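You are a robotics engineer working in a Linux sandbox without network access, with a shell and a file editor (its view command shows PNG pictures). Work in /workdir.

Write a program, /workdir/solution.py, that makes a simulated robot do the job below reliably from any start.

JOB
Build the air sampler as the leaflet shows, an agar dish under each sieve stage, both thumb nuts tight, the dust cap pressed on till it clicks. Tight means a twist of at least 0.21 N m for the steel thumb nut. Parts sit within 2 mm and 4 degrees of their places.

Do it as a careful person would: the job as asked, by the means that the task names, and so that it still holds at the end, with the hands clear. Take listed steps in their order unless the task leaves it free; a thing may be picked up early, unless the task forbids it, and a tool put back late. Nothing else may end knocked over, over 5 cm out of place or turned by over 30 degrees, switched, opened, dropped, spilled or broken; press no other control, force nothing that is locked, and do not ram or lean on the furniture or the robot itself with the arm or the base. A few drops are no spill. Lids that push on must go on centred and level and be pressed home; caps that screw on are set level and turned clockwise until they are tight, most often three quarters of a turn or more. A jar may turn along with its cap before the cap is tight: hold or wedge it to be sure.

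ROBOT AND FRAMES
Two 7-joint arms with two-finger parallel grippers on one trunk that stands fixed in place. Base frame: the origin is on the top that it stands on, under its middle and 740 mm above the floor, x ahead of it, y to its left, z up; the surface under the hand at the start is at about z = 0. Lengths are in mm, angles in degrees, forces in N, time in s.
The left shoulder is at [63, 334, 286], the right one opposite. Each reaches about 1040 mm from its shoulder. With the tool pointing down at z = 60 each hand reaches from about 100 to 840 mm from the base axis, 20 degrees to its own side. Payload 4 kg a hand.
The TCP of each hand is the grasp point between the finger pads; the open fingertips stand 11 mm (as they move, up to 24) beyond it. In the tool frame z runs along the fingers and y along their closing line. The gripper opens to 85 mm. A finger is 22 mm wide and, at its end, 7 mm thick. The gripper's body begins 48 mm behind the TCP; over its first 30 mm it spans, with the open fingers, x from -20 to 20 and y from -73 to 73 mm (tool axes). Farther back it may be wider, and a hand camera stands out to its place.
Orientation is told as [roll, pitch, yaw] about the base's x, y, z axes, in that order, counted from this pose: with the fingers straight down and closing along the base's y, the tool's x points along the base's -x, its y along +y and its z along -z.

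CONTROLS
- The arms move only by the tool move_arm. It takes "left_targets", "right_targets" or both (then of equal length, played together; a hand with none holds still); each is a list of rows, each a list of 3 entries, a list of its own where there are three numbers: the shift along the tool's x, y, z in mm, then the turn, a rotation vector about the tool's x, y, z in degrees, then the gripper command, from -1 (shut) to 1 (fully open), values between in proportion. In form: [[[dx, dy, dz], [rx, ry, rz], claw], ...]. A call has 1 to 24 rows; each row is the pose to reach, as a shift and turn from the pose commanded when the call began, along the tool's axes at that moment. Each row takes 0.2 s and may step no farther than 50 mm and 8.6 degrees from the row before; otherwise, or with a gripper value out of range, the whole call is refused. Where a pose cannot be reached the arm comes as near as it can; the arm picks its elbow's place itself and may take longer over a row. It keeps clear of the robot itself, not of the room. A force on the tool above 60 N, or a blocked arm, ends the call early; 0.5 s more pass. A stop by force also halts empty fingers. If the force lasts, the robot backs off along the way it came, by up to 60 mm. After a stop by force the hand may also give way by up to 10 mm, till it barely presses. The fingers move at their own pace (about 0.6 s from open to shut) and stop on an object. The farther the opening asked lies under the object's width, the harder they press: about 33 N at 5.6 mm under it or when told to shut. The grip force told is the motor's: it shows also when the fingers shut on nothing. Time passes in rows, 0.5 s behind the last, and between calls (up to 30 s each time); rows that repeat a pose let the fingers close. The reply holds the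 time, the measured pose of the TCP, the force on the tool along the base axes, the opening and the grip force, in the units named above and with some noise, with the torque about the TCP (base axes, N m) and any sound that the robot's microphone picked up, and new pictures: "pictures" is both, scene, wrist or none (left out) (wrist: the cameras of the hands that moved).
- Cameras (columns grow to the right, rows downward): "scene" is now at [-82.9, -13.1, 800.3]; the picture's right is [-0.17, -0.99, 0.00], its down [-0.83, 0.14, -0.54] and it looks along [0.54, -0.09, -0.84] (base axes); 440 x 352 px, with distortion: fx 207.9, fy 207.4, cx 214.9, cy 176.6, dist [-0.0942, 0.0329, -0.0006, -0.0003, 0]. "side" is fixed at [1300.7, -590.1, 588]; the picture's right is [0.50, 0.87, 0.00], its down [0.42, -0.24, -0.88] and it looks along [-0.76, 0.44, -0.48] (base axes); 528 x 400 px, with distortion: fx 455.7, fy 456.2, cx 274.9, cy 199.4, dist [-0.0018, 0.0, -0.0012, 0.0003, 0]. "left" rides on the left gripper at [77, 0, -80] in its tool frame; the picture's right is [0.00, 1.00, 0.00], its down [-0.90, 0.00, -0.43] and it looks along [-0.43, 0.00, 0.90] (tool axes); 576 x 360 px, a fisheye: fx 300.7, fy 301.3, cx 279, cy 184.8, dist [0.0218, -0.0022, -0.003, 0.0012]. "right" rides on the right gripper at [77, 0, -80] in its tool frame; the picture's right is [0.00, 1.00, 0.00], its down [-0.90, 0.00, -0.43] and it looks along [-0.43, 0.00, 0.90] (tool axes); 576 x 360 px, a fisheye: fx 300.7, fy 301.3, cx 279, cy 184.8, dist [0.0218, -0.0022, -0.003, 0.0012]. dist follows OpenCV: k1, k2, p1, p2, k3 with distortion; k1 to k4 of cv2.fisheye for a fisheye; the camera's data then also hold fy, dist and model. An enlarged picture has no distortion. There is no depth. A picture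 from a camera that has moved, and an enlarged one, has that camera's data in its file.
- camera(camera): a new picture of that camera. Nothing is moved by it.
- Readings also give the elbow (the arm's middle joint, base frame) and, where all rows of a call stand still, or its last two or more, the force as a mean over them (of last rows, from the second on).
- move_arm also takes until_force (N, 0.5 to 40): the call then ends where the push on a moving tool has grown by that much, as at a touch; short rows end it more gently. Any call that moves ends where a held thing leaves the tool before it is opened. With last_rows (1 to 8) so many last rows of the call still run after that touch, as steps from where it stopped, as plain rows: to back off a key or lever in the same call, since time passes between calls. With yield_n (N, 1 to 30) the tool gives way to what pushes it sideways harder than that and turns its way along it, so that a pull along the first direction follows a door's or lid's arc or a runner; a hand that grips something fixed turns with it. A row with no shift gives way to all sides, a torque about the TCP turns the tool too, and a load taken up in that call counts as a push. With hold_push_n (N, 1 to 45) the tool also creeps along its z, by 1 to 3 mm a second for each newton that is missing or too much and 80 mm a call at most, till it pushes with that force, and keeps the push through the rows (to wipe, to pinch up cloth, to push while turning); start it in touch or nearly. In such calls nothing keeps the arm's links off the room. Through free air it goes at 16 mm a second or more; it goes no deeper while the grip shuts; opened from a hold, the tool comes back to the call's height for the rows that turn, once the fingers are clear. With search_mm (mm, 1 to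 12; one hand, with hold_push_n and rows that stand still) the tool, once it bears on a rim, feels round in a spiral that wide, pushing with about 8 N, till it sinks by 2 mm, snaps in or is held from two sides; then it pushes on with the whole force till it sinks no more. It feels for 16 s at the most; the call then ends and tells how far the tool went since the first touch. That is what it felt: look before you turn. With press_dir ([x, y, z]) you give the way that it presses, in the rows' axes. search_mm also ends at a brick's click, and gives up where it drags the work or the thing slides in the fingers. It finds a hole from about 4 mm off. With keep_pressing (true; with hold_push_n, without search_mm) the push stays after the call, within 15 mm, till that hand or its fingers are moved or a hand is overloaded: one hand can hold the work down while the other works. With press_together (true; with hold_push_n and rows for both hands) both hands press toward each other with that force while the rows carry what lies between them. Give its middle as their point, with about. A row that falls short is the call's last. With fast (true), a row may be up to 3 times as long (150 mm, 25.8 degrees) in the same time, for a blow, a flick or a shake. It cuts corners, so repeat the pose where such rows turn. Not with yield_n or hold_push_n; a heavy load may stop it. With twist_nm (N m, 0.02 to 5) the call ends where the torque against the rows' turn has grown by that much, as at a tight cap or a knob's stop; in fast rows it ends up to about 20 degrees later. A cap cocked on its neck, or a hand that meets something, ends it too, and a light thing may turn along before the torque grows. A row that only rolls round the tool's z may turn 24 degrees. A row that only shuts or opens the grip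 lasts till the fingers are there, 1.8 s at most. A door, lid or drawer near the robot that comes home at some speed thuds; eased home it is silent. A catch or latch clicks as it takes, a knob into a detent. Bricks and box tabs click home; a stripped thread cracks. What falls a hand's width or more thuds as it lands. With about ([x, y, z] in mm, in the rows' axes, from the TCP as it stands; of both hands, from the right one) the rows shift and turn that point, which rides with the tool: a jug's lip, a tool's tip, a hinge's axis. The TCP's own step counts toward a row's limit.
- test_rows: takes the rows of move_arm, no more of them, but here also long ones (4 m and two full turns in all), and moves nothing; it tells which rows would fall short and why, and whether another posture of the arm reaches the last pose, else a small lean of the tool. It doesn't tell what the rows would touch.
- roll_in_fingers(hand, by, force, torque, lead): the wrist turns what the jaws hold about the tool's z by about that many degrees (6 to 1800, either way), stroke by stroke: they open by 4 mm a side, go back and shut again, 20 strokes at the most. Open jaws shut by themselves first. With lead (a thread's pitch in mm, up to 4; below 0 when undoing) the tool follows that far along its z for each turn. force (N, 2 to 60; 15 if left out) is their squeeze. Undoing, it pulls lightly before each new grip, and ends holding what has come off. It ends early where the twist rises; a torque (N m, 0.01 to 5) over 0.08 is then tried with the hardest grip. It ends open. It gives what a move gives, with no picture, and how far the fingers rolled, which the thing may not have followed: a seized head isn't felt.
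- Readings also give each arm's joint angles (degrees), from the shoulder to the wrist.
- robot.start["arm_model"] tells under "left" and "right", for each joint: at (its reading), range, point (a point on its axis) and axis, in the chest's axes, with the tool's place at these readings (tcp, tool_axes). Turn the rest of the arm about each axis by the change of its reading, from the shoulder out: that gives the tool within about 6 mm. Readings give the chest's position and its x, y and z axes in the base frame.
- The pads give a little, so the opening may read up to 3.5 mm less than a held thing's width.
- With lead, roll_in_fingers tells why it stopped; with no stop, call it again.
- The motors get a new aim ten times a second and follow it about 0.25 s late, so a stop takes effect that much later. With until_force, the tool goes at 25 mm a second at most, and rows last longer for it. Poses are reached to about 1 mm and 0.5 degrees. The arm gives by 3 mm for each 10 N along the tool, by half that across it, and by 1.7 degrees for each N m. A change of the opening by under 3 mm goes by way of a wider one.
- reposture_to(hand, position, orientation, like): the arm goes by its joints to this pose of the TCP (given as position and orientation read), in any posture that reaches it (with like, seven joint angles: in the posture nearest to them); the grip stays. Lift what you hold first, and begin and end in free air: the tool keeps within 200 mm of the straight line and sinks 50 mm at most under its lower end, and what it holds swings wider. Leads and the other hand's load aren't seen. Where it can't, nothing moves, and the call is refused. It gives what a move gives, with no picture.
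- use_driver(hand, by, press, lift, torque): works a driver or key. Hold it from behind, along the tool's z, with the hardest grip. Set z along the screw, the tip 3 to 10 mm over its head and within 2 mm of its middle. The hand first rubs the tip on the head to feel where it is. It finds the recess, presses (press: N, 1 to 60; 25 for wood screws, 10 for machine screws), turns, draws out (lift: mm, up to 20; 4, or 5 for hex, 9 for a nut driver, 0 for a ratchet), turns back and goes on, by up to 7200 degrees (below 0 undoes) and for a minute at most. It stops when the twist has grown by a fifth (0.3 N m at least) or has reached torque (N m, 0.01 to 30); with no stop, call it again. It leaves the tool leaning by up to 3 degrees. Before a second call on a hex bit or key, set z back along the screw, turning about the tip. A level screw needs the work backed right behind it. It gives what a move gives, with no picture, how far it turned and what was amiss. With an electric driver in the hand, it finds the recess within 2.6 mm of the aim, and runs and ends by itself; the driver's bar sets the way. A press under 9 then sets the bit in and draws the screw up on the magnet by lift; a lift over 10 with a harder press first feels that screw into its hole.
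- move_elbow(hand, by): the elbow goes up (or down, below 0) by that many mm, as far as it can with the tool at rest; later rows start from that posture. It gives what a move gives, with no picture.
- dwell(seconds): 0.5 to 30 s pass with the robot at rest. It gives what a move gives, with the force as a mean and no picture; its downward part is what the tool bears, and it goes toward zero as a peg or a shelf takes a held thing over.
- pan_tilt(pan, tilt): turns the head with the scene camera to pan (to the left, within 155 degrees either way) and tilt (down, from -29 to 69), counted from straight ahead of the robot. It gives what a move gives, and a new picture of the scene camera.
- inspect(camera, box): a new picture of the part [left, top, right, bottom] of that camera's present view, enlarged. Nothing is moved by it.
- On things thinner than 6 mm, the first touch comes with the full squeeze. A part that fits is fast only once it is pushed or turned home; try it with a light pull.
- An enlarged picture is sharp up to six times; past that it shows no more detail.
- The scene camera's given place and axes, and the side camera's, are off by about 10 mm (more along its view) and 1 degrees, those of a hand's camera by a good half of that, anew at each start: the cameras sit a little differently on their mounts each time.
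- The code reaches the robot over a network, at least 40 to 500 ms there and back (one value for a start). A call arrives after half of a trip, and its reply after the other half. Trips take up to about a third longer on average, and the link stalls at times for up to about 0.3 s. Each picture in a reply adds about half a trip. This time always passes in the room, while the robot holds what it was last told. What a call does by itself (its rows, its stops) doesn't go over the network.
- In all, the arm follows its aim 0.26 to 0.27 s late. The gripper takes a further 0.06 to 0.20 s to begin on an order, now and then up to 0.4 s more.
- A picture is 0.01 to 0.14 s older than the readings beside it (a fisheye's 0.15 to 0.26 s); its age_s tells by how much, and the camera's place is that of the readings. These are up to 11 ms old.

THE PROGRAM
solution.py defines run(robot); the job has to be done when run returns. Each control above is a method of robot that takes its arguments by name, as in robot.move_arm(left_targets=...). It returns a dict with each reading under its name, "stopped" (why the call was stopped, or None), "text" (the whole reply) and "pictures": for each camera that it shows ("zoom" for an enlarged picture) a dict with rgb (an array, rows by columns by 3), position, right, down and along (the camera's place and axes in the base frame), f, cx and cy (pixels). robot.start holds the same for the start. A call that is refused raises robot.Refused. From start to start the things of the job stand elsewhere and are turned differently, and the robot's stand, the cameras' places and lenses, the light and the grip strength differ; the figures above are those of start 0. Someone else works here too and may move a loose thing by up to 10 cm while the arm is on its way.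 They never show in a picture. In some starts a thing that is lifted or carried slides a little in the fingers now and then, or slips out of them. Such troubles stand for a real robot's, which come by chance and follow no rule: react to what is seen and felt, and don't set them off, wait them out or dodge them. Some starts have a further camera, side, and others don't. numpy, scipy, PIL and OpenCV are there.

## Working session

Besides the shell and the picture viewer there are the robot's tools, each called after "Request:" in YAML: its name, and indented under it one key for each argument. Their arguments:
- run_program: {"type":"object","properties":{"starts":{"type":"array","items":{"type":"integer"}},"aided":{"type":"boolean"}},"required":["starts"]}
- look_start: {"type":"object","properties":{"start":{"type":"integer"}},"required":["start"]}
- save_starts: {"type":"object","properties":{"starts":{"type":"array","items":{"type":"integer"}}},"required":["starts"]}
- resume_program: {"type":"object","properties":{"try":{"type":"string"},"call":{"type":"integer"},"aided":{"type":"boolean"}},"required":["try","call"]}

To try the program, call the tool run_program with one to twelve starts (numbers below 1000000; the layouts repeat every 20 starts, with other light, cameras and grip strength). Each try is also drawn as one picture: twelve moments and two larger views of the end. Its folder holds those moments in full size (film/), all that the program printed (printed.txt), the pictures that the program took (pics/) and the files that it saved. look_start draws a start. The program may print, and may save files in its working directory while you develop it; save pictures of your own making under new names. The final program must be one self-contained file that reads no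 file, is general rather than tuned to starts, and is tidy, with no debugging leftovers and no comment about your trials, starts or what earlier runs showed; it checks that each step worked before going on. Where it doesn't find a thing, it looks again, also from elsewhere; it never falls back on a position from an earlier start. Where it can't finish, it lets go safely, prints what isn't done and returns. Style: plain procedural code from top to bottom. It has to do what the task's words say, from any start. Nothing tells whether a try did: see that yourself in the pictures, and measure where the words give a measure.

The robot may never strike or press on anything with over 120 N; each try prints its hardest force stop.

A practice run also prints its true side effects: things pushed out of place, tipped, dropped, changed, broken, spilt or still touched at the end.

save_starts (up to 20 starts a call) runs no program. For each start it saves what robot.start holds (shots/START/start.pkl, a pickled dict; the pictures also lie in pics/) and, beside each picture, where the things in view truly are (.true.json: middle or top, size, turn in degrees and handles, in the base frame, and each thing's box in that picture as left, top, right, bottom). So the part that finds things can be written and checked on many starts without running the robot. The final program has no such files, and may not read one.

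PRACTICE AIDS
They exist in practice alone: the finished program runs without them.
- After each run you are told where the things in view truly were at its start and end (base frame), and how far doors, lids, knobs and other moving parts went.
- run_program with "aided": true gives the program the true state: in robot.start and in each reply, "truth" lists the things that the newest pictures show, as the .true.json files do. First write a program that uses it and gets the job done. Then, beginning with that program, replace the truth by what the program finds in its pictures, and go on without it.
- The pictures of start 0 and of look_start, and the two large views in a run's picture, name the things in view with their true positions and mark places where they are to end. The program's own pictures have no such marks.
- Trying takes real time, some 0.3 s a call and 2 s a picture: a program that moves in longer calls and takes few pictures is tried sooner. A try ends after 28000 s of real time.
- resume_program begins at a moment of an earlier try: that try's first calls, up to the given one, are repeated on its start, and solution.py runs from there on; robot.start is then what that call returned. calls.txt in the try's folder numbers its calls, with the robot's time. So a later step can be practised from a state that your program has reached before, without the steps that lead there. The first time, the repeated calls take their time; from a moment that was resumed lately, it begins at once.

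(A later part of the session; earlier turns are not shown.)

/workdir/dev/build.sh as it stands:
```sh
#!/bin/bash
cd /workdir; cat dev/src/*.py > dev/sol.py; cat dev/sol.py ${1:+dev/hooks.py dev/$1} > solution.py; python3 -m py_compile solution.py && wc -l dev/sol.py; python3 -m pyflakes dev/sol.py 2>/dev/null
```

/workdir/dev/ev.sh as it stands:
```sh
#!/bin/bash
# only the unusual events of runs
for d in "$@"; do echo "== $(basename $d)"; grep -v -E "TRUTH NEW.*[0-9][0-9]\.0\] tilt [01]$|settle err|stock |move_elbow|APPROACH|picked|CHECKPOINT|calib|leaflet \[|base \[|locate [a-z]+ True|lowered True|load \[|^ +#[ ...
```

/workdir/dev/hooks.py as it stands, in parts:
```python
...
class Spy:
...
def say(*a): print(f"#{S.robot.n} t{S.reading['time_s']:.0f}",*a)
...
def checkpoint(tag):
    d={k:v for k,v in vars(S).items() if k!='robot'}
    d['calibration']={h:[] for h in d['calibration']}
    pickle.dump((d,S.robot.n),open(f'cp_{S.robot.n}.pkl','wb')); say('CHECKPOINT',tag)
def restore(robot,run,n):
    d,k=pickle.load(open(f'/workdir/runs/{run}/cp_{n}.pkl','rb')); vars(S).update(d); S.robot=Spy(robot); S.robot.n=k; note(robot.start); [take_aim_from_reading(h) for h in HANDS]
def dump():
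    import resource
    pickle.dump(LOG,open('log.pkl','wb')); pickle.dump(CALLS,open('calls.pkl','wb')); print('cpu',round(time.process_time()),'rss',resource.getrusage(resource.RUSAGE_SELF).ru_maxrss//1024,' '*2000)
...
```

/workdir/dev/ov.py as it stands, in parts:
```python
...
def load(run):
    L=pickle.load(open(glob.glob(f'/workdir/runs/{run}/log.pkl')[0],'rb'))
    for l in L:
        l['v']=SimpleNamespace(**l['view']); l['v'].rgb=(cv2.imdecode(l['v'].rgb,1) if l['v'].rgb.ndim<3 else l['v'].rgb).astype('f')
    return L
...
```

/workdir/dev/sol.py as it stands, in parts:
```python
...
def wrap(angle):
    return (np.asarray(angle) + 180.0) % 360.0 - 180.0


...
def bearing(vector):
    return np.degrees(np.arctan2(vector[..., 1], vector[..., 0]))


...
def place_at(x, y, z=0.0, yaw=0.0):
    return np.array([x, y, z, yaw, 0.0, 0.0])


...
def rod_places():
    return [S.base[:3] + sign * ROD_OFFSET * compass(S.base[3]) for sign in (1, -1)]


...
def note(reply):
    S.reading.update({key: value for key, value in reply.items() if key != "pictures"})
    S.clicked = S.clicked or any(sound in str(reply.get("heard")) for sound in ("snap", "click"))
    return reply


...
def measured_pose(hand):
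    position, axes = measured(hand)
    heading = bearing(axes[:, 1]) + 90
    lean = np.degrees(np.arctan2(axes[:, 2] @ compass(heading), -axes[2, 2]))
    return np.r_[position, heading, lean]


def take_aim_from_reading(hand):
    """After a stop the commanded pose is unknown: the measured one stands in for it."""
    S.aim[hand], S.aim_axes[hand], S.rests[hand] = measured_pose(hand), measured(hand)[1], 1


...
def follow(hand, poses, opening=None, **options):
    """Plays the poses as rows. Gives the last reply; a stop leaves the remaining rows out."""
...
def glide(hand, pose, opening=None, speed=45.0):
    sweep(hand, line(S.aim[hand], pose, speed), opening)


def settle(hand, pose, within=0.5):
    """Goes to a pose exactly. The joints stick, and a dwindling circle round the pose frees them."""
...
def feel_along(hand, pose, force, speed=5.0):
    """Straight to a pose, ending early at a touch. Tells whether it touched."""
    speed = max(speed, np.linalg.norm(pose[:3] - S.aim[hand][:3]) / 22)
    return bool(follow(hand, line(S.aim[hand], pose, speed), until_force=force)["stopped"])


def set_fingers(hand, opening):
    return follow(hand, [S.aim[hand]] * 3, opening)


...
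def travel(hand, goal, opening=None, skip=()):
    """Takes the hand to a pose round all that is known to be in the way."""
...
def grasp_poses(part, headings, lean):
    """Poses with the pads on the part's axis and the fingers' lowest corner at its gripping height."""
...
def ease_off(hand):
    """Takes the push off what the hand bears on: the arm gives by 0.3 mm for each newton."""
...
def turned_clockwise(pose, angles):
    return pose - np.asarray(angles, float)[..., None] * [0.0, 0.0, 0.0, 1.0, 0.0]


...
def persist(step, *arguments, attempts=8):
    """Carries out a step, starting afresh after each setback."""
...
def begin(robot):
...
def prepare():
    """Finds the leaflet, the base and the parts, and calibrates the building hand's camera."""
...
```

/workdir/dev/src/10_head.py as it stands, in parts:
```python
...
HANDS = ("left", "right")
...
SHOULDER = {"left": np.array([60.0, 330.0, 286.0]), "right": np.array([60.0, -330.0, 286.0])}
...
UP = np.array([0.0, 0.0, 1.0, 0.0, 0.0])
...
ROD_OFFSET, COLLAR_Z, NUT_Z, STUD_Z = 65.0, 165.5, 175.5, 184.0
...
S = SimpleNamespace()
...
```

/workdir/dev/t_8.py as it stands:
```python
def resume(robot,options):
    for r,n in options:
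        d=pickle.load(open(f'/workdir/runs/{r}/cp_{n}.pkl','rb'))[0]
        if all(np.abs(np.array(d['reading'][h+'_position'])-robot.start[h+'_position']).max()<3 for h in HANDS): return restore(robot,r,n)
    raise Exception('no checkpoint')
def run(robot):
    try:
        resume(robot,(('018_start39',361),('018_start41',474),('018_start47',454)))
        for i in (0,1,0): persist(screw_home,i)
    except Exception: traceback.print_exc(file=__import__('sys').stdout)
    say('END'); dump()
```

Request:
resume_program:
  try: "018_start39"
  call: 361
  aided: true

```text
start 39: the program crashed; ended at 966 s after 0 calls; force stops 0; side effects: none; picture: runs/022_start39/film.png
truly, at the start (base frame, mm): agar dish middle [734.0, -51.0, 7.0], turned -42.0 degrees; blue sieve stage middle [183.0, -209.0, 13.0], turned 81.0 degrees; agar dish middle [739.0, -357.0, 7.0], turned 148.0 degrees; green sieve stage middle [95.0, -233.0, 13.0], turned 111.0 degrees; agar dish middle [548.0, -300.0, 7.0], turned 129.0 degrees; yellow sieve stage middle [247.0, 22.0, 13.0], turned 18.0 degrees; agar dish middle [758.0, -279.0, 7.0], turned 159.0 degrees; orange sieve stage middle [216.0, -379.0, 13.0], turned 80.0 degrees; agar dish middle [416.0, -357.0, 7.0], turned 107.0 degrees; red sieve stage middle [285.0, -139.0, 13.0], turned -149.0 degrees; inlet cone middle [532.0, -53.0, 28.0], turned -38.0 degrees; black yoke middle [646.0, -180.0, 5.0], turned 25.0 degrees; steel thumb nut middle [656.0, -283.0, 8.0], turned 68.0 degrees; steel thumb nut middle [812.0, -64.0, 8.0], turned -128.0 degrees; white dust cap middle [859.0, -267.0, 8.0], turned 59.0 degrees; sampler leaflet middle [524.0, 185.0, 133.0], turned -8.0 degrees
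truly, at the end (base frame, mm): blue sieve stage middle [450.0, -185.0, 43.0], turned 83.0 degrees; green sieve stage middle [450.0, -185.0, 64.0], turned 97.0 degrees; yellow sieve stage middle [450.0, -185.0, 85.0], turned -2.0 degrees; orange sieve stage middle [450.0, -185.0, 106.0], turned 138.0 degrees; red sieve stage middle [450.0, -185.0, 127.0], turned -149.0 degrees; inlet cone middle [450.0, -185.0, 163.0], turned -29.0 degrees; black yoke middle [451.0, -185.0, 171.0], turned 0.0 degrees; steel thumb nut middle [515.0, -185.0, 190.0], turned -19.0 degrees; steel thumb nut middle [385.0, -185.0, 190.0], turned 126.0 degrees; white dust cap middle [859.0, -267.0, 8.0], turned 59.0 degrees; sampler leaflet middle [524.0, 185.0, 133.0], turned -8.0 degrees
Traceback (most recent call last):
  File "solution.py", line 1803, in run
    resume(robot,(('018_start39',361),('018_start41',474),('018_start47',454)))
    ~~~~~~^^^^^^^^^^^^^^^^^^^^^^^^^^^^^^^^^^^^^^^^^^^^^^^^^^^^^^^^^^^^^^^^^^^^^
  File "solution.py", line 1800, in resume
    raise Exception('no checkpoint')
Exception: no checkpoint
Traceback (most recent call last):
  File "solution.py", line 1806, in run
    say('END'); dump()
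    ~~~^^^^^^^
  File "solution.py", line 1752, in say
    def say(*a): print(f"#{S.robot.n} t{S.reading['time_s']:.0f}",*a)
                           ^^^^^^^
AttributeError: 'types.SimpleNamespace' object has no attribute 'robot'
```

```bash
cd /workdir/dev; python3 - <<'EOF'
import pickle
for r,n in (('018_start39',361),('018_start41',474),('018_start47',454)):
    d,k=pickle.load(open(f'/workdir/runs/{r}/cp_{n}.pkl','rb')); print(k,d['builder'],d['reading']['left_position'],d['reading']['right_position'],d['reading']['time_s'])
EOF
tail -3 ../runs/022_start39/calls.txt; sed -n 358,364p ../runs/018_start39/calls.txt | cut -c1-200; ls ../runs/022_start39; grep -n "" ../runs/020_start39/printed.txt | head -3 | cut -c1-200
```

```text
361 right [341.6, 259.6, 419.4] [386.7, -186.0, 245.9] 973.0
474 right [249.3, 554.5, 418.0] [184.6, -15.2, 248.5] 1229.6
454 right [247.6, 553.0, 416.4] [186.4, -15.3, 246.4] 1311.8
359 969.8 s move_arm
360 971.2 s move_arm
361 966.2 s move_arm
358 967.6 s move_arm
359 969.8 s move_arm
360 971.2 s move_arm
361 973.0 s move_arm
362 977.7 s move_arm
363 979.3 s move_arm
364 982.9 s move_arm
calls.txt
film
film.png
printed.txt
solution.py
1:#368 t989 settle err [0.12 1.23 0.63 0.13 0.3 ]
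2:   #369 t991.9 move_arm {'until_force': 7.0} stop:  p [514.7, -183.2, 203.6] F [-0.6, 0.6, -0.9] T [0.01, 0.0, 0.04] w 39.7 
3:   #371 t996.8 move_arm {'twist_nm': 0.12} stop:  p [515.6, -186.2, 203.5] F [1.1, -6.0, -0.5] T [0.02, 0.02, 0.0] w 27.2 
```

```bash
cd /workdir/dev; python3 - <<'EOF'
s=open('t_8.py').read()
s=s.replace("if all(np.abs(np.array(d['reading'][h+'_position'])-robot.start[h+'_position']).max()<3 for h in HANDS): return restore(robot,r,n)",
"print(r,[(d['reading'][h+'_position'],robot.start[h+'_position']) for h in HANDS])\n        if all(np.abs(np.array(d['reading'][h+'_position'])-robot.start[h+'_position']).max()<25 for h in HANDS): return restore(robot,r,n)")
open('t_8.py','w').write(s)
EOF
./build.sh t_8.py
```

```text
1699 dev/sol.py
```

Request:
resume_program:
  try: "018_start39"
  call: 361
  aided: true

```text
start 39: the program ran to its end; ended at 1461 s after 171 calls; force stops 0; side effects: none; picture: runs/023_start39/film.png
truly, at the start (base frame, mm): agar dish middle [734.0, -51.0, 7.0], turned -42.0 degrees; blue sieve stage middle [183.0, -209.0, 13.0], turned 81.0 degrees; agar dish middle [739.0, -357.0, 7.0], turned 148.0 degrees; green sieve stage middle [95.0, -233.0, 13.0], turned 111.0 degrees; agar dish middle [548.0, -300.0, 7.0], turned 129.0 degrees; yellow sieve stage middle [247.0, 22.0, 13.0], turned 18.0 degrees; agar dish middle [758.0, -279.0, 7.0], turned 159.0 degrees; orange sieve stage middle [216.0, -379.0, 13.0], turned 80.0 degrees; agar dish middle [416.0, -357.0, 7.0], turned 107.0 degrees; red sieve stage middle [285.0, -139.0, 13.0], turned -149.0 degrees; inlet cone middle [532.0, -53.0, 28.0], turned -38.0 degrees; black yoke middle [646.0, -180.0, 5.0], turned 25.0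 degrees; steel thumb nut middle [656.0, -283.0, 8.0], turned 68.0 degrees; steel thumb nut middle [812.0, -64.0, 8.0], turned -128.0 degrees; white dust cap middle [859.0, -267.0, 8.0], turned 59.0 degrees; sampler leaflet middle [524.0, 185.0, 133.0], turned -8.0 degrees
truly, at the end (base frame, mm): blue sieve stage middle [450.0, -185.0, 43.0], turned 83.0 degrees; green sieve stage middle [450.0, -185.0, 64.0], turned 97.0 degrees; yellow sieve stage middle [450.0, -185.0, 85.0], turned -2.0 degrees; orange sieve stage middle [450.0, -185.0, 106.0], turned 138.0 degrees; red sieve stage middle [450.0, -185.0, 127.0], turned -149.0 degrees; inlet cone middle [450.0, -185.0, 163.0], turned -29.0 degrees; black yoke middle [451.0, -185.0, 171.0], turned 0.0 degrees; steel thumb nut middle [515.0, -185.0, 183.0], turned 163.0 degrees; steel thumb nut middle [385.0, -185.0, 183.0], turned -43.0 degrees; white dust cap middle [859.0, -267.0, 8.0], turned 59.0 degrees; sampler leaflet middle [524.0, 185.0, 133.0], turned -8.0 degrees
42  0.13  0.13 -0.17  0.  ]
   #509 t1421.4 move_arm {'until_force': 7.0} stop:  p [513.6, -184.7, 204.1] F [0.2, 0.0, 0.0] T [-0.01, -0.03, 0.01] w 38.6 
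#526 t1446 TIGHTEN 0.52 turned 40.0 grip 42.0 el 62.0
   #531 t1458.8 move_arm {'until_force': 3.0} stop: stopped in row 14 (right hand): the force on the tool changed by as much as p [514.9, -185.7, 214.7] F [0.5, -0.2, 1.2] T [-0.01, -0.03, -0.01] w 0.0 
#532 t1461 top nut [ 514.74 -185.17  175.46] clicked False
#532 t1461 END
cpu 3 rss 99
```

```bash
cd /workdir/dev; grep -v "settle" ../runs/023_start39/printed.txt | cut -c1-230 | grep -E "TIGHT|stopped|top nut|^[a-z0]" ; python3 - <<'EOF'
import pickle
C=pickle.load(open('/workdir/runs/023_start39/calls.pkl','rb'))
for n,k,a,o in C:
    if 509<=n<=528: print(n,len(a['right_targets']),o['right_orientation'][2],o['right_torque'],o['right_contact_force'],o['right_gripper_width'],o['right_position'])
EOF
```

```text
018_start39 [([341.6, 259.6, 419.4], [341.6, 259.6, 419.4]), ([386.7, -186.0, 245.9], [386.6, -185.9, 250.7])]
   #420 t1163.6 move_arm {'twist_nm': 0.12} stop: stopped in row 5 (right hand): the torque grew by the amount asked; the com p [515.4, -184.0, 204.0] F [0.9, 1.4, 0.2] T [0.01, -0.08, -0.07] w 27.0 
#427 t1174 TIGHTEN 0.34 turned 10.0 grip 41.6 el 48.0
   #432 t1187.7 move_arm {'until_force': 3.0} stop: stopped in row 18 (right hand): the force on the tool changed by as much as p [515.3, -184.4, 214.7] F [-0.3, -0.1, 1.3] T [0.02, 0.04, -0.01] w 0.1 
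#433 t1190 top nut [ 514.74 -185.17  175.46] clicked False
   #492 t1384.5 move_arm {'twist_nm': 0.12} stop: stopped in row 4 (right hand): the torque grew by the amount asked; the com p [385.0, -184.7, 204.3] F [-1.4, 0.1, 0.6] T [0.02, 0.0, -0.02] w 27.4 
#499 t1394 TIGHTEN 0.36 turned 10.0 grip 41.3 el 40.0
   #504 t1408.3 move_arm {'until_force': 3.0} stop: stopped in row 18 (right hand): the force on the tool changed by as much as p [385.0, -185.5, 214.7] F [0.3, 0.2, 0.1] T [0.01, -0.01, 0.04] w 0.0 
#505 t1410 top nut [ 384.53 -184.96  175.46] clicked False
#526 t1446 TIGHTEN 0.52 turned 40.0 grip 42.0 el 62.0
   #531 t1458.8 move_arm {'until_force': 3.0} stop: stopped in row 14 (right hand): the force on the tool changed by as much as p [514.9, -185.7, 214.7] F [0.5, -0.2, 1.2] T [-0.01, -0.03, -0.01] w 0.0 
#532 t1461 top nut [ 514.74 -185.17  175.46] clicked False
cpu 3 rss 99                                                                                                                                                                                                                          
509 9 -87.4 [-0.01, -0.03, 0.01] [0.2, 0.0, 0.0] 38.6 [513.6, -184.7, 204.1]
510 3 -87.2 [-0.05, -0.22, 0.14] [2.5, 0.1, 1.1] 27.1 [514.8, -184.5, 204.6]
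511 3 -89.0 [-0.02, -0.22, 0.23] [1.2, -0.8, 1.9] 27.1 [514.8, -184.5, 204.6]
512 3 -91.6 [0.0, 0.25, 0.24] [0.1, -2.6, 1.8] 27.1 [514.9, -184.4, 204.5]
513 3 -94.1 [0.01, 0.16, 0.23] [1.1, -2.3, -0.3] 27.6 [514.9, -184.2, 204.5]
514 3 -96.8 [-0.09, -0.21, 0.26] [2.4, -1.6, 1.8] 27.6 [515.1, -183.8, 204.3]
515 3 -99.3 [-0.02, -0.13, 0.3] [2.9, -1.7, 0.1] 27.6 [515.3, -183.3, 204.3]
516 3 -101.8 [-0.01, -0.2, 0.29] [3.2, 0.0, 1.0] 28.0 [515.4, -183.4, 204.2]
517 3 -104.1 [0.04, 0.15, 0.22] [3.2, -0.1, 0.5] 28.0 [515.3, -183.5, 204.2]
518 3 -106.9 [0.0, -0.02, 0.23] [3.0, -0.1, 1.0] 28.0 [515.4, -184.0, 204.1]
519 3 -109.5 [0.03, 0.1, 0.13] [3.5, 0.1, 0.3] 28.0 [515.3, -184.3, 204.0]
520 3 -111.9 [-0.04, -0.24, 0.06] [2.5, -0.4, 0.1] 27.9 [515.3, -184.2, 203.9]
521 3 -114.6 [-0.07, -0.29, -0.04] [2.8, 0.2, 0.3] 27.9 [515.4, -184.1, 203.9]
522 3 -117.4 [-0.02, -0.22, -0.03] [3.5, -1.1, -0.2] 27.1 [515.5, -184.1, 203.8]
523 3 -119.7 [0.04, 0.03, 0.15] [2.7, 0.8, 1.0] 27.1 [515.3, -184.5, 204.0]
524 3 -122.0 [0.01, 0.02, 0.23] [0.4, -0.6, -1.6] 27.1 [515.4, -184.6, 204.0]
525 3 -124.0 [0.16, 0.09, 0.27] [2.8, -1.0, -0.1] 27.1 [515.2, -184.8, 204.1]
526 3 -126.4 [-0.07, -0.09, 0.52] [2.7, -0.2, -0.9] 27.8 [515.2, -184.8, 204.2]
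527 3 -127.1 [0.04, -0.02, 0.02] [0.5, 0.9, 0.0] 39.6 [513.9, -184.3, 203.9]
528 5 -127.1 [-0.04, 0.01, 0.02] [0.3, 0.7, 0.4] 39.6 [514.2, -184.8, 236.6]
```

```bash
cd /workdir/runs; for d in 01[5-8]_*; do echo -n "$d: "; grep -h "picked" $d/printed.txt | awk '{print $NF}' | sort -n | awk '{a[NR]=$1} END{printf "%s..%s; ", a[1], a[NR]}'; done; echo; grep -h -E "roll_in" 018_start41/printed.txt | cut -c1-330
```

```text
015_start21: 19.5..26.2; 015_start22: 12.9..18.6; 015_start23: 12.8..14.5; 015_start24: 15.0..17.3; 015_start26: 26.1..35.9; 015_start27: 19.5..20.7; 015_start31: 18.6..27.5; 015_start38: 19.0..20.0; 016_start22: ..; 016_start23: ..; 017_start22: 18.1..22.7; 017_start23: 21.9..23.1; 017_start25: 26.4..33.0; 017_start27: 18.2..21.0; 017_start28: ..; 017_start29: 23.6..32.0; 017_start30: 24.9..37.1; 017_start32: 17.5..27.2; 017_start33: 23.1..33.0; 017_start34: 26.8..26.8; 018_start37: 35.4..36.1; 018_start39: 41.1..42.3; 018_start41: 20.1..21.7; 018_start42: 35.4..36.0; 018_start43: 23.0..23.2; 018_start46: 31.2..32.2; 018_start47: 26.3..27.4; 018_start48: 35.3..35.9; 018_start50: 29.3..30.2; 018_start53: 21.5..22.3; 018_start55: 21.5..22.5; 018_start58: 34.8..36.2; 
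   #478 t1301.0 roll_in_fingers {'hand': 'right', 'by': 1800, 'torque': 0.32, 'lead': 1.25} stop:  p [185.1, 115.2, 206.2] F [0.1, 0.2, -0.2] T [0.01, 0.0, 0.04] w 41.9 {'fingers rolled': 910.0, 'strokes': 6}
   #479 t1373.6 roll_in_fingers {'hand': 'right', 'by': 1800, 'torque': 0.32, 'lead': 1.25} stop:  p [184.9, 114.9, 203.5] F [0.4, -0.4, -0.2] T [0.04, -0.01, 0.02] w 41.9 {'fingers rolled': 900.0, 'strokes': 6}
   #480 t1422.2 roll_in_fingers {'hand': 'right', 'by': 1800, 'torque': 0.32, 'lead': 1.25} stop: the twist at the wrist rose to the torque asked for p [184.0, 116.0, 202.8] F [0.2, 0.2, -0.5] T [0.01, 0.04, -0.01] w 41.5 {'fingers rolled': 296.0, 'strokes': 6}
   #490 t1505.1 roll_in_fingers {'hand': 'right', 'by': 1800, 'torque': 0.32, 'lead': 1.25} stop:  p [184.8, -15.0, 207.0] F [0.2, 1.0, -0.1] T [0.0, 0.01, 0.03] w 42.0 {'fingers rolled': 880.0, 'strokes': 6}
   #491 t1577.1 roll_in_fingers {'hand': 'right', 'by': 1800, 'torque': 0.32, 'lead': 1.25} stop:  p [184.6, -15.1, 205.2] F [0.4, 0.0, -0.2] T [0.03, 0.01, -0.01] w 42.0 {'fingers rolled': 900.0, 'strokes': 6}
   #492 t1621.5 roll_in_fingers {'hand': 'right', 'by': 1800, 'torque': 0.32, 'lead': 1.25} stop: the twist at the wrist rose to the torque asked for p [184.9, -15.0, 204.4] F [0.5, -0.2, -0.8] T [-0.02, -0.01, 0.0] w 42.0 {'fingers rolled': 182.0, 'strokes': 5}
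   #501 t1711.0 roll_in_fingers {'hand': 'right', 'by': 1800, 'torque': 0.32, 'lead': 1.25} stop:  p [187.0, 115.1, 201.9] F [0.3, -0.5, -0.4] T [-0.02, 0.01, -0.01] w 42.6 {'fingers rolled': 606.0, 'strokes': 7}
   #502 t1770.1 roll_in_fingers {'hand': 'right', 'by': 1800, 'torque': 0.32, 'lead': 1.25} stop:  p [185.0, 115.3, 201.4] F [0.3, 0.0, -0.2] T [0.02, 0.04, 0.04] w 41.9 {'fingers rolled': 369.0, 'strokes': 8}
   #503 t1842.1 roll_in_fingers {'hand': 'right', 'by': 1800, 'torque': 0.32, 'lead': 1.25} stop:  p [185.4, 114.7, 199.9] F [-0.3, 0.3, 0.2] T [0.01, 0.03, 0.01] w 42.3 {'fingers rolled': 424.0, 'strokes': 9}
   #504 t1911.8 roll_in_fingers {'hand': 'right', 'by': 1800, 'torque': 0.32, 'lead': 1.25} stop:  p [185.5, 114.7, 199.6] F [-0.3, -0.4, 0.3] T [0.02, -0.03, 0.02] w 41.1 {'fingers rolled': 638.0, 'strokes': 8}
   #505 t1983.0 roll_in_fingers {'hand': 'right', 'by': 1800, 'torque': 0.32, 'lead': 1.25} stop:  p [186.2, 117.4, 200.1] F [0.6, 0.1, -0.2] T [0.0, -0.03, 0.0] w 41.1 {'fingers rolled': 630.0, 'strokes': 7}
```

```bash
cd /workdir/dev; cat > t_9.py <<'EOF'
def resume(robot,options):
    for r,n in options:
        d=pickle.load(open(f'/workdir/runs/{r}/cp_{n}.pkl','rb'))[0]
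        if all(np.abs(np.array(d['reading'][h+'_position'])-robot.start[h+'_position']).max()<25 for h in HANDS): return restore(robot,r,n)
    raise Exception('no checkpoint')
def run(robot):
    try:
        resume(robot,(('018_start39',361),)); hand=S.builder
        for index,grip in ((0,24.3),(1,0.)):
            rod=rod_places()[index]
            low = SimpleNamespace(kind="nut", place=place_at(*rod[:2], NUT_Z + 1.5))
            pose, opening = grasp_poses(low, [bearing(rod - SHOULDER[hand]) + 75], 0)[0], 39.
            travel(hand, pose + 30 * UP, opening); settle(hand, pose + 22 * UP, 0.8); feel_along(hand, pose, 7.0, 3.0)
            def yaw():
                S.robot.camera(camera=hand); T=[t for t in S.robot.truth if 'nut' in t['name']]
                if not T: return None
                t=min(T,key=lambda t:np.linalg.norm(np.array(t['centre'])[:2]-rod[:2])); return t['yaw'],t['centre'][2]
            for _ in range(24):
                set_fingers(hand,grip)
                seated=follow(hand, turned_clockwise(pose, np.linspace(0, 150, 21)), twist_nm=0.12)["stopped"]
                if seated: say('seated',yaw())
                set_fingers(hand,opening); glide(hand,pose)
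                if seated: break
            for rep in range(2):
                set_fingers(hand,grip); say('gripped',yaw(),S.reading[hand+'_gripper_force'])
                for a in np.arange(2.5,45,2.5):
                    r=follow(hand,[turned_clockwise(pose,a)]*3); say(a,r[hand+'_torque'][2],r[hand+'_gripper_width'],r[hand+'_gripper_force'],yaw())
                set_fingers(hand,opening); glide(hand,pose)
            for tw in (0.25,0.3,0.35):
                set_fingers(hand,grip); r=follow(hand,turned_clockwise(pose,np.arange(1,25)*2.),twist_nm=tw); say('twist',tw,bool(r['stopped']),wrap(pose[3]-measured_pose(hand)[3]).round(),r[hand+'_torque'][2],yaw())
                set_fingers(hand,opening); glide(hand,pose)
            glide(hand, S.aim[hand] + 32 * UP, speed=12.0)
    except Exception: traceback.print_exc(file=__import__('sys').stdout)
    say('END'); dump()
EOF
./build.sh t_9.py
```

```text
1699 dev/sol.py
```

Request:
resume_program:
  try: "018_start39"
  call: 361
  aided: true

```text
start 39: the program ran to its end; ended at 1564 s after 302 calls; force stops 0; side effects: none; picture: runs/024_start39/film.png
truly, at the start (base frame, mm): agar dish middle [734.0, -51.0, 7.0], turned -42.0 degrees; blue sieve stage middle [183.0, -209.0, 13.0], turned 81.0 degrees; agar dish middle [739.0, -357.0, 7.0], turned 148.0 degrees; green sieve stage middle [95.0, -233.0, 13.0], turned 111.0 degrees; agar dish middle [548.0, -300.0, 7.0], turned 129.0 degrees; yellow sieve stage middle [247.0, 22.0, 13.0], turned 18.0 degrees; agar dish middle [758.0, -279.0, 7.0], turned 159.0 degrees; orange sieve stage middle [216.0, -379.0, 13.0], turned 80.0 degrees; agar dish middle [416.0, -357.0, 7.0], turned 107.0 degrees; red sieve stage middle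 [285.0, -139.0, 13.0], turned -149.0 degrees; inlet cone middle [532.0, -53.0, 28.0], turned -38.0 degrees; black yoke middle [646.0, -180.0, 5.0], turned 25.0 degrees; steel thumb nut middle [656.0, -283.0, 8.0], turned 68.0 degrees; steel thumb nut middle [812.0, -64.0, 8.0], turned -128.0 degrees; white dust cap middle [859.0, -267.0, 8.0], turned 59.0 degrees; sampler leaflet middle [524.0, 185.0, 133.0], turned -8.0 degrees
truly, at the end (base frame, mm): blue sieve stage middle [450.0, -185.0, 43.0], turned 83.0 degrees; green sieve stage middle [450.0, -185.0, 64.0], turned 97.0 degrees; yellow sieve stage middle [450.0, -185.0, 85.0], turned -2.0 degrees; orange sieve stage middle [450.0, -185.0, 106.0], turned 138.0 degrees; red sieve stage middle [450.0, -185.0, 127.0], turned -149.0 degrees; inlet cone middle [450.0, -185.0, 163.0], turned -29.0 degrees; black yoke middle [451.0, -185.0, 171.0], turned 0.0 degrees; steel thumb nut middle [515.0, -185.0, 183.0], turned 172.0 degrees; steel thumb nut middle [385.0, -185.0, 183.0], turned -49.0 degrees; white dust cap middle [859.0, -267.0, 8.0], turned 59.0 degrees; sampler leaflet middle [524.0, 185.0, 133.0], turned -8.0 degrees
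': 0.3} stop: stopped in row 8 (right hand): the torque grew by the amount asked; the com p [384.9, -184.3, 204.1] F [0.8, 0.7, -0.7] T [0.02, -0.01, -0.22] w 27.2 
#655 t1550 twist 0.3 True 14.0 -0.22 (-49.0, 183.0)
   #659 t1558.8 move_arm {'twist_nm': 0.35} stop: stopped in row 8 (right hand): the torque grew by the amount asked; the com p [385.2, -183.9, 203.8] F [0.6, -0.2, -0.1] T [0.05, -0.13, 0.06] w 27.0 
#660 t1559 twist 0.35 True 14.0 0.06 (-49.0, 183.0)
#663 t1564 END
cpu 4 rss 102
```

```bash
cd /workdir/dev; grep -E "^#" ../runs/024_start39/printed.txt | grep -v settle | cut -d' ' -f3- | tr '\n' ';' | sed 's/gripped/\ngripped/g; s/seated/\nseated/g; s/twist/\ntwist/g'
```

```text
seated (177.0, 183.0);
gripped (177.0, 183.0) 15.7;2.5 0.08 27.9 15.9 (177.0, 183.0);5.0 0.09 27.9 16.4 (177.0, 183.0);7.5 0.06 27.9 16.6 (177.0, 183.0);10.0 0.05 27.9 16.4 (177.0, 183.0);12.5 0.01 27.6 15.5 (177.0, 183.0);15.0 -0.02 27.6 15.3 (177.0, 183.0);17.5 -0.05 27.3 14.4 (177.0, 183.0);20.0 0.04 27.3 13.8 (177.0, 183.0);22.5 0.08 27.3 14.0 (177.0, 183.0);25.0 0.12 27.3 13.6 (175.0, 183.0);27.5 0.06 27.7 15.2 (175.0, 183.0);30.0 0.12 27.7 15.4 (175.0, 183.0);32.5 0.09 27.7 15.8 (174.0, 183.0);35.0 0.13 27.9 16.1 (174.0, 183.0);37.5 0.1 27.9 16.0 (174.0, 183.0);40.0 0.03 27.9 16.5 (174.0, 183.0);42.5 0.02 27.9 16.7 (174.0, 183.0);
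gripped (174.0, 183.0) 12.1;2.5 0.11 27.4 12.6 (174.0, 183.0);5.0 0.03 28.1 15.8 (174.0, 183.0);7.5 0.05 28.1 16.4 (174.0, 183.0);10.0 0.04 28.1 16.1 (174.0, 183.0);12.5 0.04 28.1 16.0 (174.0, 183.0);15.0 0.03 27.9 15.7 (174.0, 183.0);17.5 0.02 27.9 15.0 (174.0, 183.0);20.0 -0.03 27.1 14.1 (174.0, 183.0);22.5 0.03 27.1 13.9 (174.0, 183.0);25.0 0.16 27.1 13.3 (174.0, 183.0);27.5 0.1 27.1 14.3 (174.0, 183.0);30.0 0.08 27.7 14.7 (174.0, 183.0);32.5 0.11 27.7 15.1 (173.0, 183.0);35.0 0.13 28.2 15.8 (173.0, 183.0);37.5 0.06 28.2 15.8 (173.0, 183.0);40.0 0.03 28.2 15.9 (173.0, 183.0);42.5 0.1 28.2 16.1 (173.0, 183.0);
twist 0.25 False 48.0 -0.01 (173.0, 183.0);
twist 0.3 False 48.0 0.01 (173.0, 183.0);
twist 0.35 False 48.0 0.01 (172.0, 183.0);
seated (-32.0, 183.0);
gripped (-32.0, 183.0) 41.4;2.5 0.12 27.2 41.8 (-34.0, 183.0);5.0 0.17 27.2 42.3 (-37.0, 183.0);7.5 0.22 27.2 41.4 (-39.0, 183.0);10.0 0.23 27.2 41.2 (-42.0, 183.0);12.5 0.32 27.2 41.6 (-44.0, 183.0);15.0 0.33 27.9 41.7 (-46.0, 183.0);17.5 0.38 27.9 42.1 (-46.0, 183.0);20.0 0.33 27.9 41.9 (-47.0, 183.0);22.5 0.36 27.9 41.5 (-47.0, 183.0);25.0 0.02 27.9 41.4 (-47.0, 183.0);27.5 0.21 27.9 41.6 (-47.0, 183.0);30.0 0.14 27.9 41.9 (-47.0, 183.0);32.5 0.12 27.5 41.5 (-47.0, 183.0);35.0 0.05 27.5 41.6 (-47.0, 183.0);37.5 -0.03 27.5 41.8 (-47.0, 183.0);40.0 0.1 27.2 41.7 (-47.0, 183.0);42.5 0.24 27.2 42.5 (-47.0, 183.0);
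gripped (-47.0, 183.0) 41.8;2.5 0.09 27.7 41.9 (-47.0, 183.0);5.0 0.06 27.7 42.0 (-47.0, 183.0);7.5 -0.15 27.3 42.2 (-47.0, 183.0);10.0 0.07 27.3 41.4 (-47.0, 183.0);12.5 0.3 27.3 41.7 (-47.0, 183.0);15.0 0.27 27.3 41.5 (-47.0, 183.0);17.5 0.38 27.6 42.4 (-48.0, 183.0);20.0 0.3 27.6 41.7 (-48.0, 183.0);22.5 0.21 27.6 41.7 (-49.0, 183.0);25.0 0.17 28.1 41.6 (-49.0, 183.0);27.5 0.01 28.1 41.7 (-49.0, 183.0);30.0 0.1 28.1 41.7 (-49.0, 183.0);32.5 0.23 28.1 41.6 (-49.0, 183.0);35.0 -0.08 27.6 42.2 (-49.0, 183.0);37.5 -0.03 27.6 42.3 (-49.0, 183.0);40.0 0.02 27.2 41.8 (-49.0, 183.0);42.5 0.12 27.2 41.9 (-49.0, 183.0);
twist 0.25 True 14.0 -0.22 (-49.0, 183.0);
twist 0.3 True 14.0 -0.22 (-49.0, 183.0);
twist 0.35 True 14.0 0.06 (-49.0, 183.0);END;
```

```bash
cd /workdir/dev; cat > t_9.py <<'EOF'
def run(robot):
    try:
        begin(Spy(robot)); prepare(); hand=S.builder
        S.parts.append(SimpleNamespace(kind='cone',name='fake',fitted=True,place=place_at(*S.base[:2],135.)))
        for name in ('yoke','nut','nut'): persist(fetch_and_fit,name)
        for index in (0,1):
            rod=rod_places()[index]
            low = SimpleNamespace(kind="nut", place=place_at(*rod[:2], NUT_Z + 1.5))
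            pose, opening = grasp_poses(low, [bearing(rod - SHOULDER[hand]) + 75], 0)[0], 39.
            travel(hand, pose + 30 * UP, opening); settle(hand, pose + 22 * UP, 0.8); feel_along(hand, pose, 7.0, 3.0)
            def yaw():
                S.robot.camera(camera=hand); T=[t for t in S.robot.truth if 'nut' in t['name']]
                if not T: return None
                t=min(T,key=lambda t:np.linalg.norm(np.array(t['centre'])[:2]-rod[:2])); return t['yaw']
            for k in range(20):
                set_fingers(hand,0.)
                seated=follow(hand, turned_clockwise(pose, np.linspace(0, 150, 21)), twist_nm=0.10)["stopped"]
                if seated or k>12: say('X seated',k,bool(seated),yaw())
                set_fingers(hand,opening); glide(hand,pose)
                if seated: break
            checkpoint('seated')
            set_fingers(hand,0.); say('X gripped',yaw(),S.reading[hand+'_gripper_force'])
            for a in np.arange(2.5,16,2.5):
                r=follow(hand,[turned_clockwise(pose,a)]*3); say('X',a,r[hand+'_torque'][2],r[hand+'_gripper_width'],yaw())
            set_fingers(hand,opening); glide(hand,pose)
            if index==1:
                for k in range(3):
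                    glide(hand,turned_clockwise(pose,75)); r=note(S.robot.roll_in_fingers(hand=hand,by=120,torque=0.3)); take_aim_from_reading(hand); say('X roll',r['stopped'],r['fingers rolled'],r['strokes'],yaw())
                    set_fingers(hand,opening); glide(hand,turned_clockwise(pose,75)); glide(hand,pose)
            for pace,n in ((2,24),(2,24),(7.5,20),(7.5,20),(18,6),(18,6)):
                set_fingers(hand,0.); r=follow(hand,turned_clockwise(pose,np.arange(1,n+1)*float(pace)),twist_nm=0.28); say('X twist',pace,bool(r['stopped']),wrap(pose[3]-measured_pose(hand)[3]).round(),r[hand+'_torque'][2],yaw())
                set_fingers(hand,opening); glide(hand,pose)
            glide(hand, S.aim[hand] + 32 * UP, speed=12.0)
    except Exception: traceback.print_exc(file=__import__('sys').stdout)
    say('END'); dump()
EOF
./build.sh t_9.py
```

```text
1699 dev/sol.py
```

Request:
run_program:
  starts: [22,43]
  aided: true

```text
start 22: the program ran to its end; ended at 1600 s after 435 calls; force stops 0; side effects: none; picture: runs/025_start22/film.png
truly, at the start (base frame, mm): agar dish middle [577.0, -356.0, 7.0], turned -169.0 degrees; blue sieve stage middle [297.0, -212.0, 13.0], turned -157.0 degrees; agar dish middle [991.0, -329.0, 7.0], turned 67.0 degrees; green sieve stage middle [450.0, -315.0, 13.0], turned 81.0 degrees; agar dish middle [524.0, -276.0, 7.0], turned 162.0 degrees; yellow sieve stage middle [176.0, -348.0, 13.0], turned 31.0 degrees; agar dish middle [663.0, -90.0, 7.0], turned -171.0 degrees; orange sieve stage middle [175.0, -112.0, 13.0], turned -167.0 degrees; agar dish middle [845.0, -359.0, 7.0], turned 159.0 degrees; red sieve stage middle [521.0, -108.0, 13.0], turned -118.0 degrees; inlet cone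 middle [695.0, -193.0, 28.0], turned -114.0 degrees; black yoke middle [866.0, 5.0, 5.0], turned -177.0 degrees; steel thumb nut middle [790.0, -255.0, 8.0], turned -59.0 degrees; steel thumb nut middle [648.0, -354.0, 8.0], turned 134.0 degrees; white dust cap middle [699.0, -358.0, 8.0], turned 24.0 degrees; sampler leaflet middle [521.0, 155.0, 133.0], turned -14.0 degrees
truly, at the end (base frame, mm): agar dish middle [577.0, -356.0, 7.0], turned -169.0 degrees; blue sieve stage middle [297.0, -212.0, 13.0], turned -157.0 degrees; agar dish middle [991.0, -329.0, 7.0], turned 67.0 degrees; green sieve stage middle [450.0, -315.0, 13.0], turned 81.0 degrees; agar dish middle [524.0, -276.0, 7.0], turned 162.0 degrees; yellow sieve stage middle [176.0, -348.0, 13.0], turned 31.0 degrees; agar dish middle [663.0, -90.0, 7.0], turned -171.0 degrees; orange sieve stage middle [175.0, -112.0, 13.0], turned -167.0 degrees; agar dish middle [845.0, -359.0, 7.0], turned 159.0 degrees; red sieve stage middle [521.0, -108.0, 13.0], turned -118.0 degrees; inlet cone middle [695.0, -193.0, 28.0], turned -114.0 degrees; black yoke middle [551.0, -185.0, 171.0], turned 180.0 degrees; steel thumb nut middle [302.0, -214.0, 31.0], turned -54.0 degrees; steel thumb nut middle [615.0, -185.0, 190.0], turned 40.0 degrees; white dust cap middle [699.0, -358.0, 8.0], turned 24.0 degrees; sampler leaflet middle [521.0, 155.0, 133.0], turned -14.0 degrees
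issing 
#433 t1592 stock right [ 316. -218.] 150 20 missing ['nut']
#435 t1599 stock right [ 316. -218.] 290 20 missing ['nut']
the nut is not where it was
Traceback (most recent call last):
  File "solution.py", line 1800, in run
    for name in ('yoke','nut','nut'): persist(fetch_and_fit,name)
                                      ~~~~~~~^^^^^^^^^^^^^^^^^^^^
  File "solution.py", line 1639, in persist
    raise Setback("giving up")
<run_path>.Setback: giving up
#435 t1599 END
cpu 573 rss 464

start 43: the program ran to its end; ended at 950 s after 376 calls; force stops 0; side effects: none; picture: runs/025_start43/film.png
truly, at the start (base frame, mm): agar dish middle [824.0, -187.0, 7.0], turned 24.0 degrees; blue sieve stage middle [200.0, -340.0, 13.0], turned 53.0 degrees; agar dish middle [677.0, -181.0, 7.0], turned 120.0 degrees; green sieve stage middle [162.0, -215.0, 13.0], turned 43.0 degrees; agar dish middle [744.0, -277.0, 7.0], turned -95.0 degrees; yellow sieve stage middle [307.0, -148.0, 13.0], turned -115.0 degrees; agar dish middle [493.0, -372.0, 7.0], turned 116.0 degrees; orange sieve stage middle [581.0, -336.0, 13.0], turned 141.0 degrees; agar dish middle [899.0, -217.0, 7.0], turned -63.0 degrees; red sieve stage middle [260.0, -19.0, 13.0], turned -57.0 degrees; inlet cone middle [418.0, -29.0, 28.0], turned -98.0 degrees; black yoke middle [885.0, -324.0, 5.0], turned -177.0 degrees; steel thumb nut middle [690.0, -323.0, 8.0], turned -36.0 degrees; steel thumb nut middle [438.0, -117.0, 8.0], turned 171.0 degrees; white dust cap middle [660.0, -56.0, 8.0], turned 77.0 degrees; sampler leaflet middle [471.0, 168.0, 133.0], turned 11.0 degrees
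truly, at the end (base frame, mm): agar dish middle [824.0, -187.0, 7.0], turned 24.0 degrees; blue sieve stage middle [200.0, -340.0, 13.0], turned 53.0 degrees; agar dish middle [677.0, -181.0, 7.0], turned 120.0 degrees; green sieve stage middle [162.0, -215.0, 13.0], turned 43.0 degrees; agar dish middle [744.0, -277.0, 7.0], turned -95.0 degrees; yellow sieve stage middle [307.0, -148.0, 13.0], turned -115.0 degrees; agar dish middle [493.0, -372.0, 7.0], turned 116.0 degrees; orange sieve stage middle [581.0, -336.0, 13.0], turned 141.0 degrees; agar dish middle [899.0, -217.0, 7.0], turned -63.0 degrees; red sieve stage middle [260.0, -19.0, 13.0], turned -57.0 degrees; inlet cone middle [418.0, -29.0, 28.0], turned -98.0 degrees; black yoke middle [450.0, -185.0, 171.0], turned -180.0 degrees; steel thumb nut middle [385.0, -185.0, 183.0], turned 69.0 degrees; steel thumb nut middle [515.0, -185.0, 183.0], turned 83.0 degrees; white dust cap middle [660.0, -56.0, 8.0], turned 77.0 degrees; sampler leaflet middle [471.0, 168.0, 133.0], turned 11.0 degrees
5 move_arm {'twist_nm': 0.28} stop: stopped in row 2 (right hand): the torque grew by the amount asked; the com p [385.0, -185.1, 203.5] F [-0.4, 0.7, 0.4] T [-0.01, -0.06, -0.06] w 27.6 
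#368 t938 X twist 18 True 19.0 -0.06 70.0
   #372 t944.5 move_arm {'twist_nm': 0.28} stop: stopped in row 4 (right hand): the torque grew by the amount asked; the com p [385.8, -184.2, 205.1] F [-1.1, 1.3, -0.3] T [-0.02, 0.02, 0.0] w 27.2 
#373 t944 X twist 18 True 48.0 0.0 69.0
#376 t950 END
cpu 115 rss 354
```

```bash
cd /workdir/dev; for d in ../runs/025_*; do echo; echo $d; grep -E "^#.* X |CHECKPOINT seated" $d/printed.txt | sed -E 's/^#[0-9]+ t[0-9]+ X //' | tr '\n' ';' | sed 's/gripped/\ngripped/g; s/seated/\nseated/g; s/twist 2 /\ntwist 2 /g; s/roll/\nroll/g'; done
```

```text
../runs/025_start22

../runs/025_start43

seated 13 True 95.0;#208 t596 CHECKPOINT 
seated;
gripped 95.0 23.1;2.5 0.05 28.4 93.0;5.0 0.1 28.4 93.0;7.5 0.09 27.7 93.0;10.0 0.04 27.7 93.0;12.5 0.09 27.4 93.0;15.0 0.1 27.4 92.0;
twist 2 True 22.0 -0.1 87.0;
twist 2 True 23.0 -0.11 86.0;twist 7.5 True 27.0 0.0 84.0;twist 7.5 True 29.0 -0.01 83.0;twist 18 False 108.0 -0.04 83.0;twist 18 True 27.0 -0.03 83.0;
seated 12 True 86.0;#311 t829 CHECKPOINT 
seated;
gripped 86.0 22.6;2.5 0.07 27.1 83.0;5.0 0.12 27.1 81.0;7.5 0.02 27.1 78.0;10.0 0.06 27.1 76.0;12.5 0.21 27.1 75.0;15.0 0.25 27.1 73.0;
roll None 120.0 2 72.0;
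roll None 120.0 3 71.0;
roll None 120.0 2 70.0;
twist 2 True 16.0 -0.11 70.0;
twist 2 True 15.0 -0.07 70.0;twist 7.5 True 16.0 -0.01 70.0;twist 7.5 True 18.0 -0.02 70.0;twist 18 True 19.0 -0.06 70.0;twist 18 True 48.0 0.0 69.0;
```

```bash
cd /workdir/dev; cat > t_9.py <<'EOF'
def run(robot):
    try:
        restore(robot,'025_start43',208); hand=S.builder
        rod=rod_places()[0]
        low = SimpleNamespace(kind="nut", place=place_at(*rod[:2], NUT_Z + 1.5))
        pose, opening = grasp_poses(low, [bearing(rod - SHOULDER[hand]) + 75], 0)[0], 39.
        def yaw():
            S.robot.camera(camera=hand); T=[t for t in S.robot.truth if 'nut' in t['name']]
            if not T: return None
            t=min(T,key=lambda t:np.linalg.norm(np.array(t['centre'])[:2]-rod[:2])); return t['yaw'],t['centre'][2]
        say('X start',yaw(),measured_pose(hand)-pose); glide(hand,pose)
        for pace,n in ((7.5,20),(7.5,20),(7.5,20),(2.5,24),(2.5,24),(1,24),(1,24)):
            set_fingers(hand,0.); r=follow(hand,turned_clockwise(pose,np.arange(1,n+1)*float(pace))); say('X free',pace,r[hand+'_torque'][2],yaw())
            set_fingers(hand,opening); glide(hand,pose)
        for rep in range(2):
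            set_fingers(hand,0.); L=[]
            for a in np.arange(2,62,2.):
                r=follow(hand,[turned_clockwise(pose,a)]*(1 if rep else 3)); L.append((r[hand+'_torque'][2]))
            say('X steps',L,yaw()); set_fingers(hand,opening); glide(hand,pose)
        for tw in (0.3,0.35,0.4,0.45):
            set_fingers(hand,0.); r=follow(hand,turned_clockwise(pose,np.arange(1,25)*3.),twist_nm=tw); say('X twist',tw,bool(r['stopped']),wrap(pose[3]-measured_pose(hand)[3]).round(),yaw())
            set_fingers(hand,opening); glide(hand,pose)
        for rep in range(2):
            set_fingers(hand,0.); r=follow(hand,turned_clockwise(pose,np.arange(1,25)*3.),hold_push_n=15.); say('X push',yaw()); ease_off(hand)
            set_fingers(hand,opening); glide(hand,pose)
    except Exception: traceback.print_exc(file=__import__('sys').stdout)
    say('END'); dump()
EOF
./build.sh t_9.py; N=40 ./ev.sh ../runs/025_start22
```

```text
1699 dev/sol.py
== 025_start22
 #111 TRUTH NEW steel thumb nut [302.0, -214.0, 31.0] tilt 169
 #111 t336.1 move_arm {} stop: stopped in row 14 (right hand): the held thing left the tool; the commanded p [301.6, -201.2, 224.2] F [0.7, 0.3, 1.0] T [0.02, -0.04, 0.03
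the nut has slipped out of the fingers
#115 t348 FALLEN nut guess [345. -154. 196.] found None true- None
#119 t364 FALLEN nut guess [345. -154. 196.] found None true- None
the nut is not where it was
no clear way for the right hand
      3 the nut is not where it was
 #298 t1082.5 move_arm {} stop: stopped in row 21 (left hand): the arm was blocked (upper arm on something p [233.8, -44.3, 344.1] F [-0.4, -0.2, -0.2] T [-0.03, 0.03, -0
 #299 t1085.5 move_arm {} stop: stopped in row 10 (left hand): the arm was blocked (forearm on something ou p [122.8, 47.5, 344.1] F [-0.6, -1.1, -0.2] T [-0.01, 0.03, 0.
no clear way for the right hand
 #349 t1279.6 move_arm {} stop: stopped in row 13 (left hand): the arm was blocked (upper arm on something p [240.8, 101.6, 342.3] F [0.3, -0.1, -0.6] T [0.03, -0.01, -0.
 #350 t1281.3 move_arm {} stop: stopped in row 4 (left hand): the arm was blocked (upper arm on something o p [204.8, 101.4, 340.4] F [-0.7, 0.3, 0.1] T [0.02, 0.01, -0.0
 #351 t1282.8 move_arm {} stop: stopped in row 3 (left hand): the arm was blocked (upper arm on something o p [198.1, 98.4, 338.7] F [0.7, 0.2, 0.3] T [0.02, -0.01, 0.02]
 #352 t1284.4 move_arm {} stop: stopped in row 4 (left hand): the arm was blocked (upper arm on something o p [177.6, 91.0, 338.2] F [-1.8, -0.3, -0.6] T [0.06, -0.07, 0.
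no nut is to be seen
 #361 t1319.5 move_arm {} stop: stopped in row 11 (left hand): the arm was blocked; the commanded pose is n p [558.5, 229.4, 371.0] F [1.0, 0.5, -0.9] T [-0.08, -0.03, -0
the left arm was stopped: stopped in row 11 (left hand): the arm was blocked; the commanded pose is now the measured one
 #369 t1347.8 move_arm {} stop: stopped in row 20 (left hand): the arm was blocked (upper arm on something p [232.8, -11.1, 343.6] F [2.8, -1.3, -0.1] T [0.0, 0.27, -0.08
 #370 t1350.1 move_arm {} stop: stopped in row 7 (left hand): the arm was blocked; the commanded pose is no p [155.8, 23.2, 344.1] F [1.9, -3.1, -1.0] T [0.27, 0.3, -0.14
no clear way for the right hand
      2 the nut is not where it was
Traceback (most recent call last):
 File "solution.py", line 1800, in run
 for name in ('yoke','nut','nut'): persist(fetch_and_fit,name)
 ~~~~~~~^^^^^^^^^^^^^^^^^^^^
 File "solution.py", line 1639, in persist
 raise Setback("giving up")
<run_path>.Setback: giving up
#435 t1599 END
cpu 573 rss 464 
```

Request:
resume_program:
  try: "025_start43"
  call: 208
  aided: true

```text
start 43: the program ran to its end; ended at 841 s after 140 calls; force stops 0; side effects: none; picture: runs/026_start43/film.png
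truly, at the start (base frame, mm): agar dish middle [824.0, -187.0, 7.0], turned 24.0 degrees; blue sieve stage middle [200.0, -340.0, 13.0], turned 53.0 degrees; agar dish middle [677.0, -181.0, 7.0], turned 120.0 degrees; green sieve stage middle [162.0, -215.0, 13.0], turned 43.0 degrees; agar dish middle [744.0, -277.0, 7.0], turned -95.0 degrees; yellow sieve stage middle [307.0, -148.0, 13.0], turned -115.0 degrees; agar dish middle [493.0, -372.0, 7.0], turned 116.0 degrees; orange sieve stage middle [581.0, -336.0, 13.0], turned 141.0 degrees; agar dish middle [899.0, -217.0, 7.0], turned -63.0 degrees; red sieve stage middle [260.0, -19.0, 13.0], turned -57.0 degrees; inlet cone middle [418.0, -29.0, 28.0], turned -98.0 degrees; black yoke middle [885.0, -324.0, 5.0], turned -177.0 degrees; steel thumb nut middle [690.0, -323.0, 8.0], turned -36.0 degrees; steel thumb nut middle [438.0, -117.0, 8.0], turned 171.0 degrees; white dust cap middle [660.0, -56.0, 8.0], turned 77.0 degrees; sampler leaflet middle [471.0, 168.0, 133.0], turned 11.0 degrees
truly, at the end (base frame, mm): agar dish middle [824.0, -187.0, 7.0], turned 24.0 degrees; blue sieve stage middle [200.0, -340.0, 13.0], turned 53.0 degrees; agar dish middle [696.0, -219.0, 7.0], turned 138.0 degrees; green sieve stage middle [162.0, -215.0, 13.0], turned 43.0 degrees; agar dish middle [744.0, -277.0, 7.0], turned -95.0 degrees; yellow sieve stage middle [307.0, -148.0, 13.0], turned -115.0 degrees; agar dish middle [493.0, -372.0, 7.0], turned 116.0 degrees; orange sieve stage middle [581.0, -336.0, 13.0], turned 141.0 degrees; agar dish middle [899.0, -217.0, 7.0], turned -63.0 degrees; red sieve stage middle [260.0, -19.0, 13.0], turned -57.0 degrees; inlet cone middle [418.0, -29.0, 28.0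], turned -98.0 degrees; black yoke middle [688.0, -152.0, 5.0], turned -172.0 degrees; steel thumb nut middle [690.0, -323.0, 8.0], turned -36.0 degrees; steel thumb nut middle [438.0, -117.0, 8.0], turned 171.0 degrees; white dust cap middle [660.0, -56.0, 8.0], turned 77.0 degrees; sampler leaflet middle [471.0, 168.0, 133.0], turned 11.0 degrees
 move_arm {'twist_nm': 0.45} stop:  p [515.5, -185.1, 203.5] F [0.1, 0.0, -0.8] T [0.07, 0.02, 0.14] w 7.7 
#331 t810 X twist 0.45 False 72.0 (171.0, 8.0)
   #335 t821.2 move_arm {'hold_push_n': 15.0} stop:  p [516.7, -184.6, 202.7] F [-3.5, -2.9, 14.9] T [-0.03, 0.08, 0.12] w 7.9 
#336 t821 X push (171.0, 8.0)
   #342 t834.0 move_arm {'hold_push_n': 15.0} stop:  p [515.4, -184.9, 200.8] F [-3.4, -0.6, 13.5] T [-0.01, 0.06, 0.13] w 7.5 
#343 t834 X push (171.0, 8.0)
#348 t841 END
cpu 2 rss 100
```

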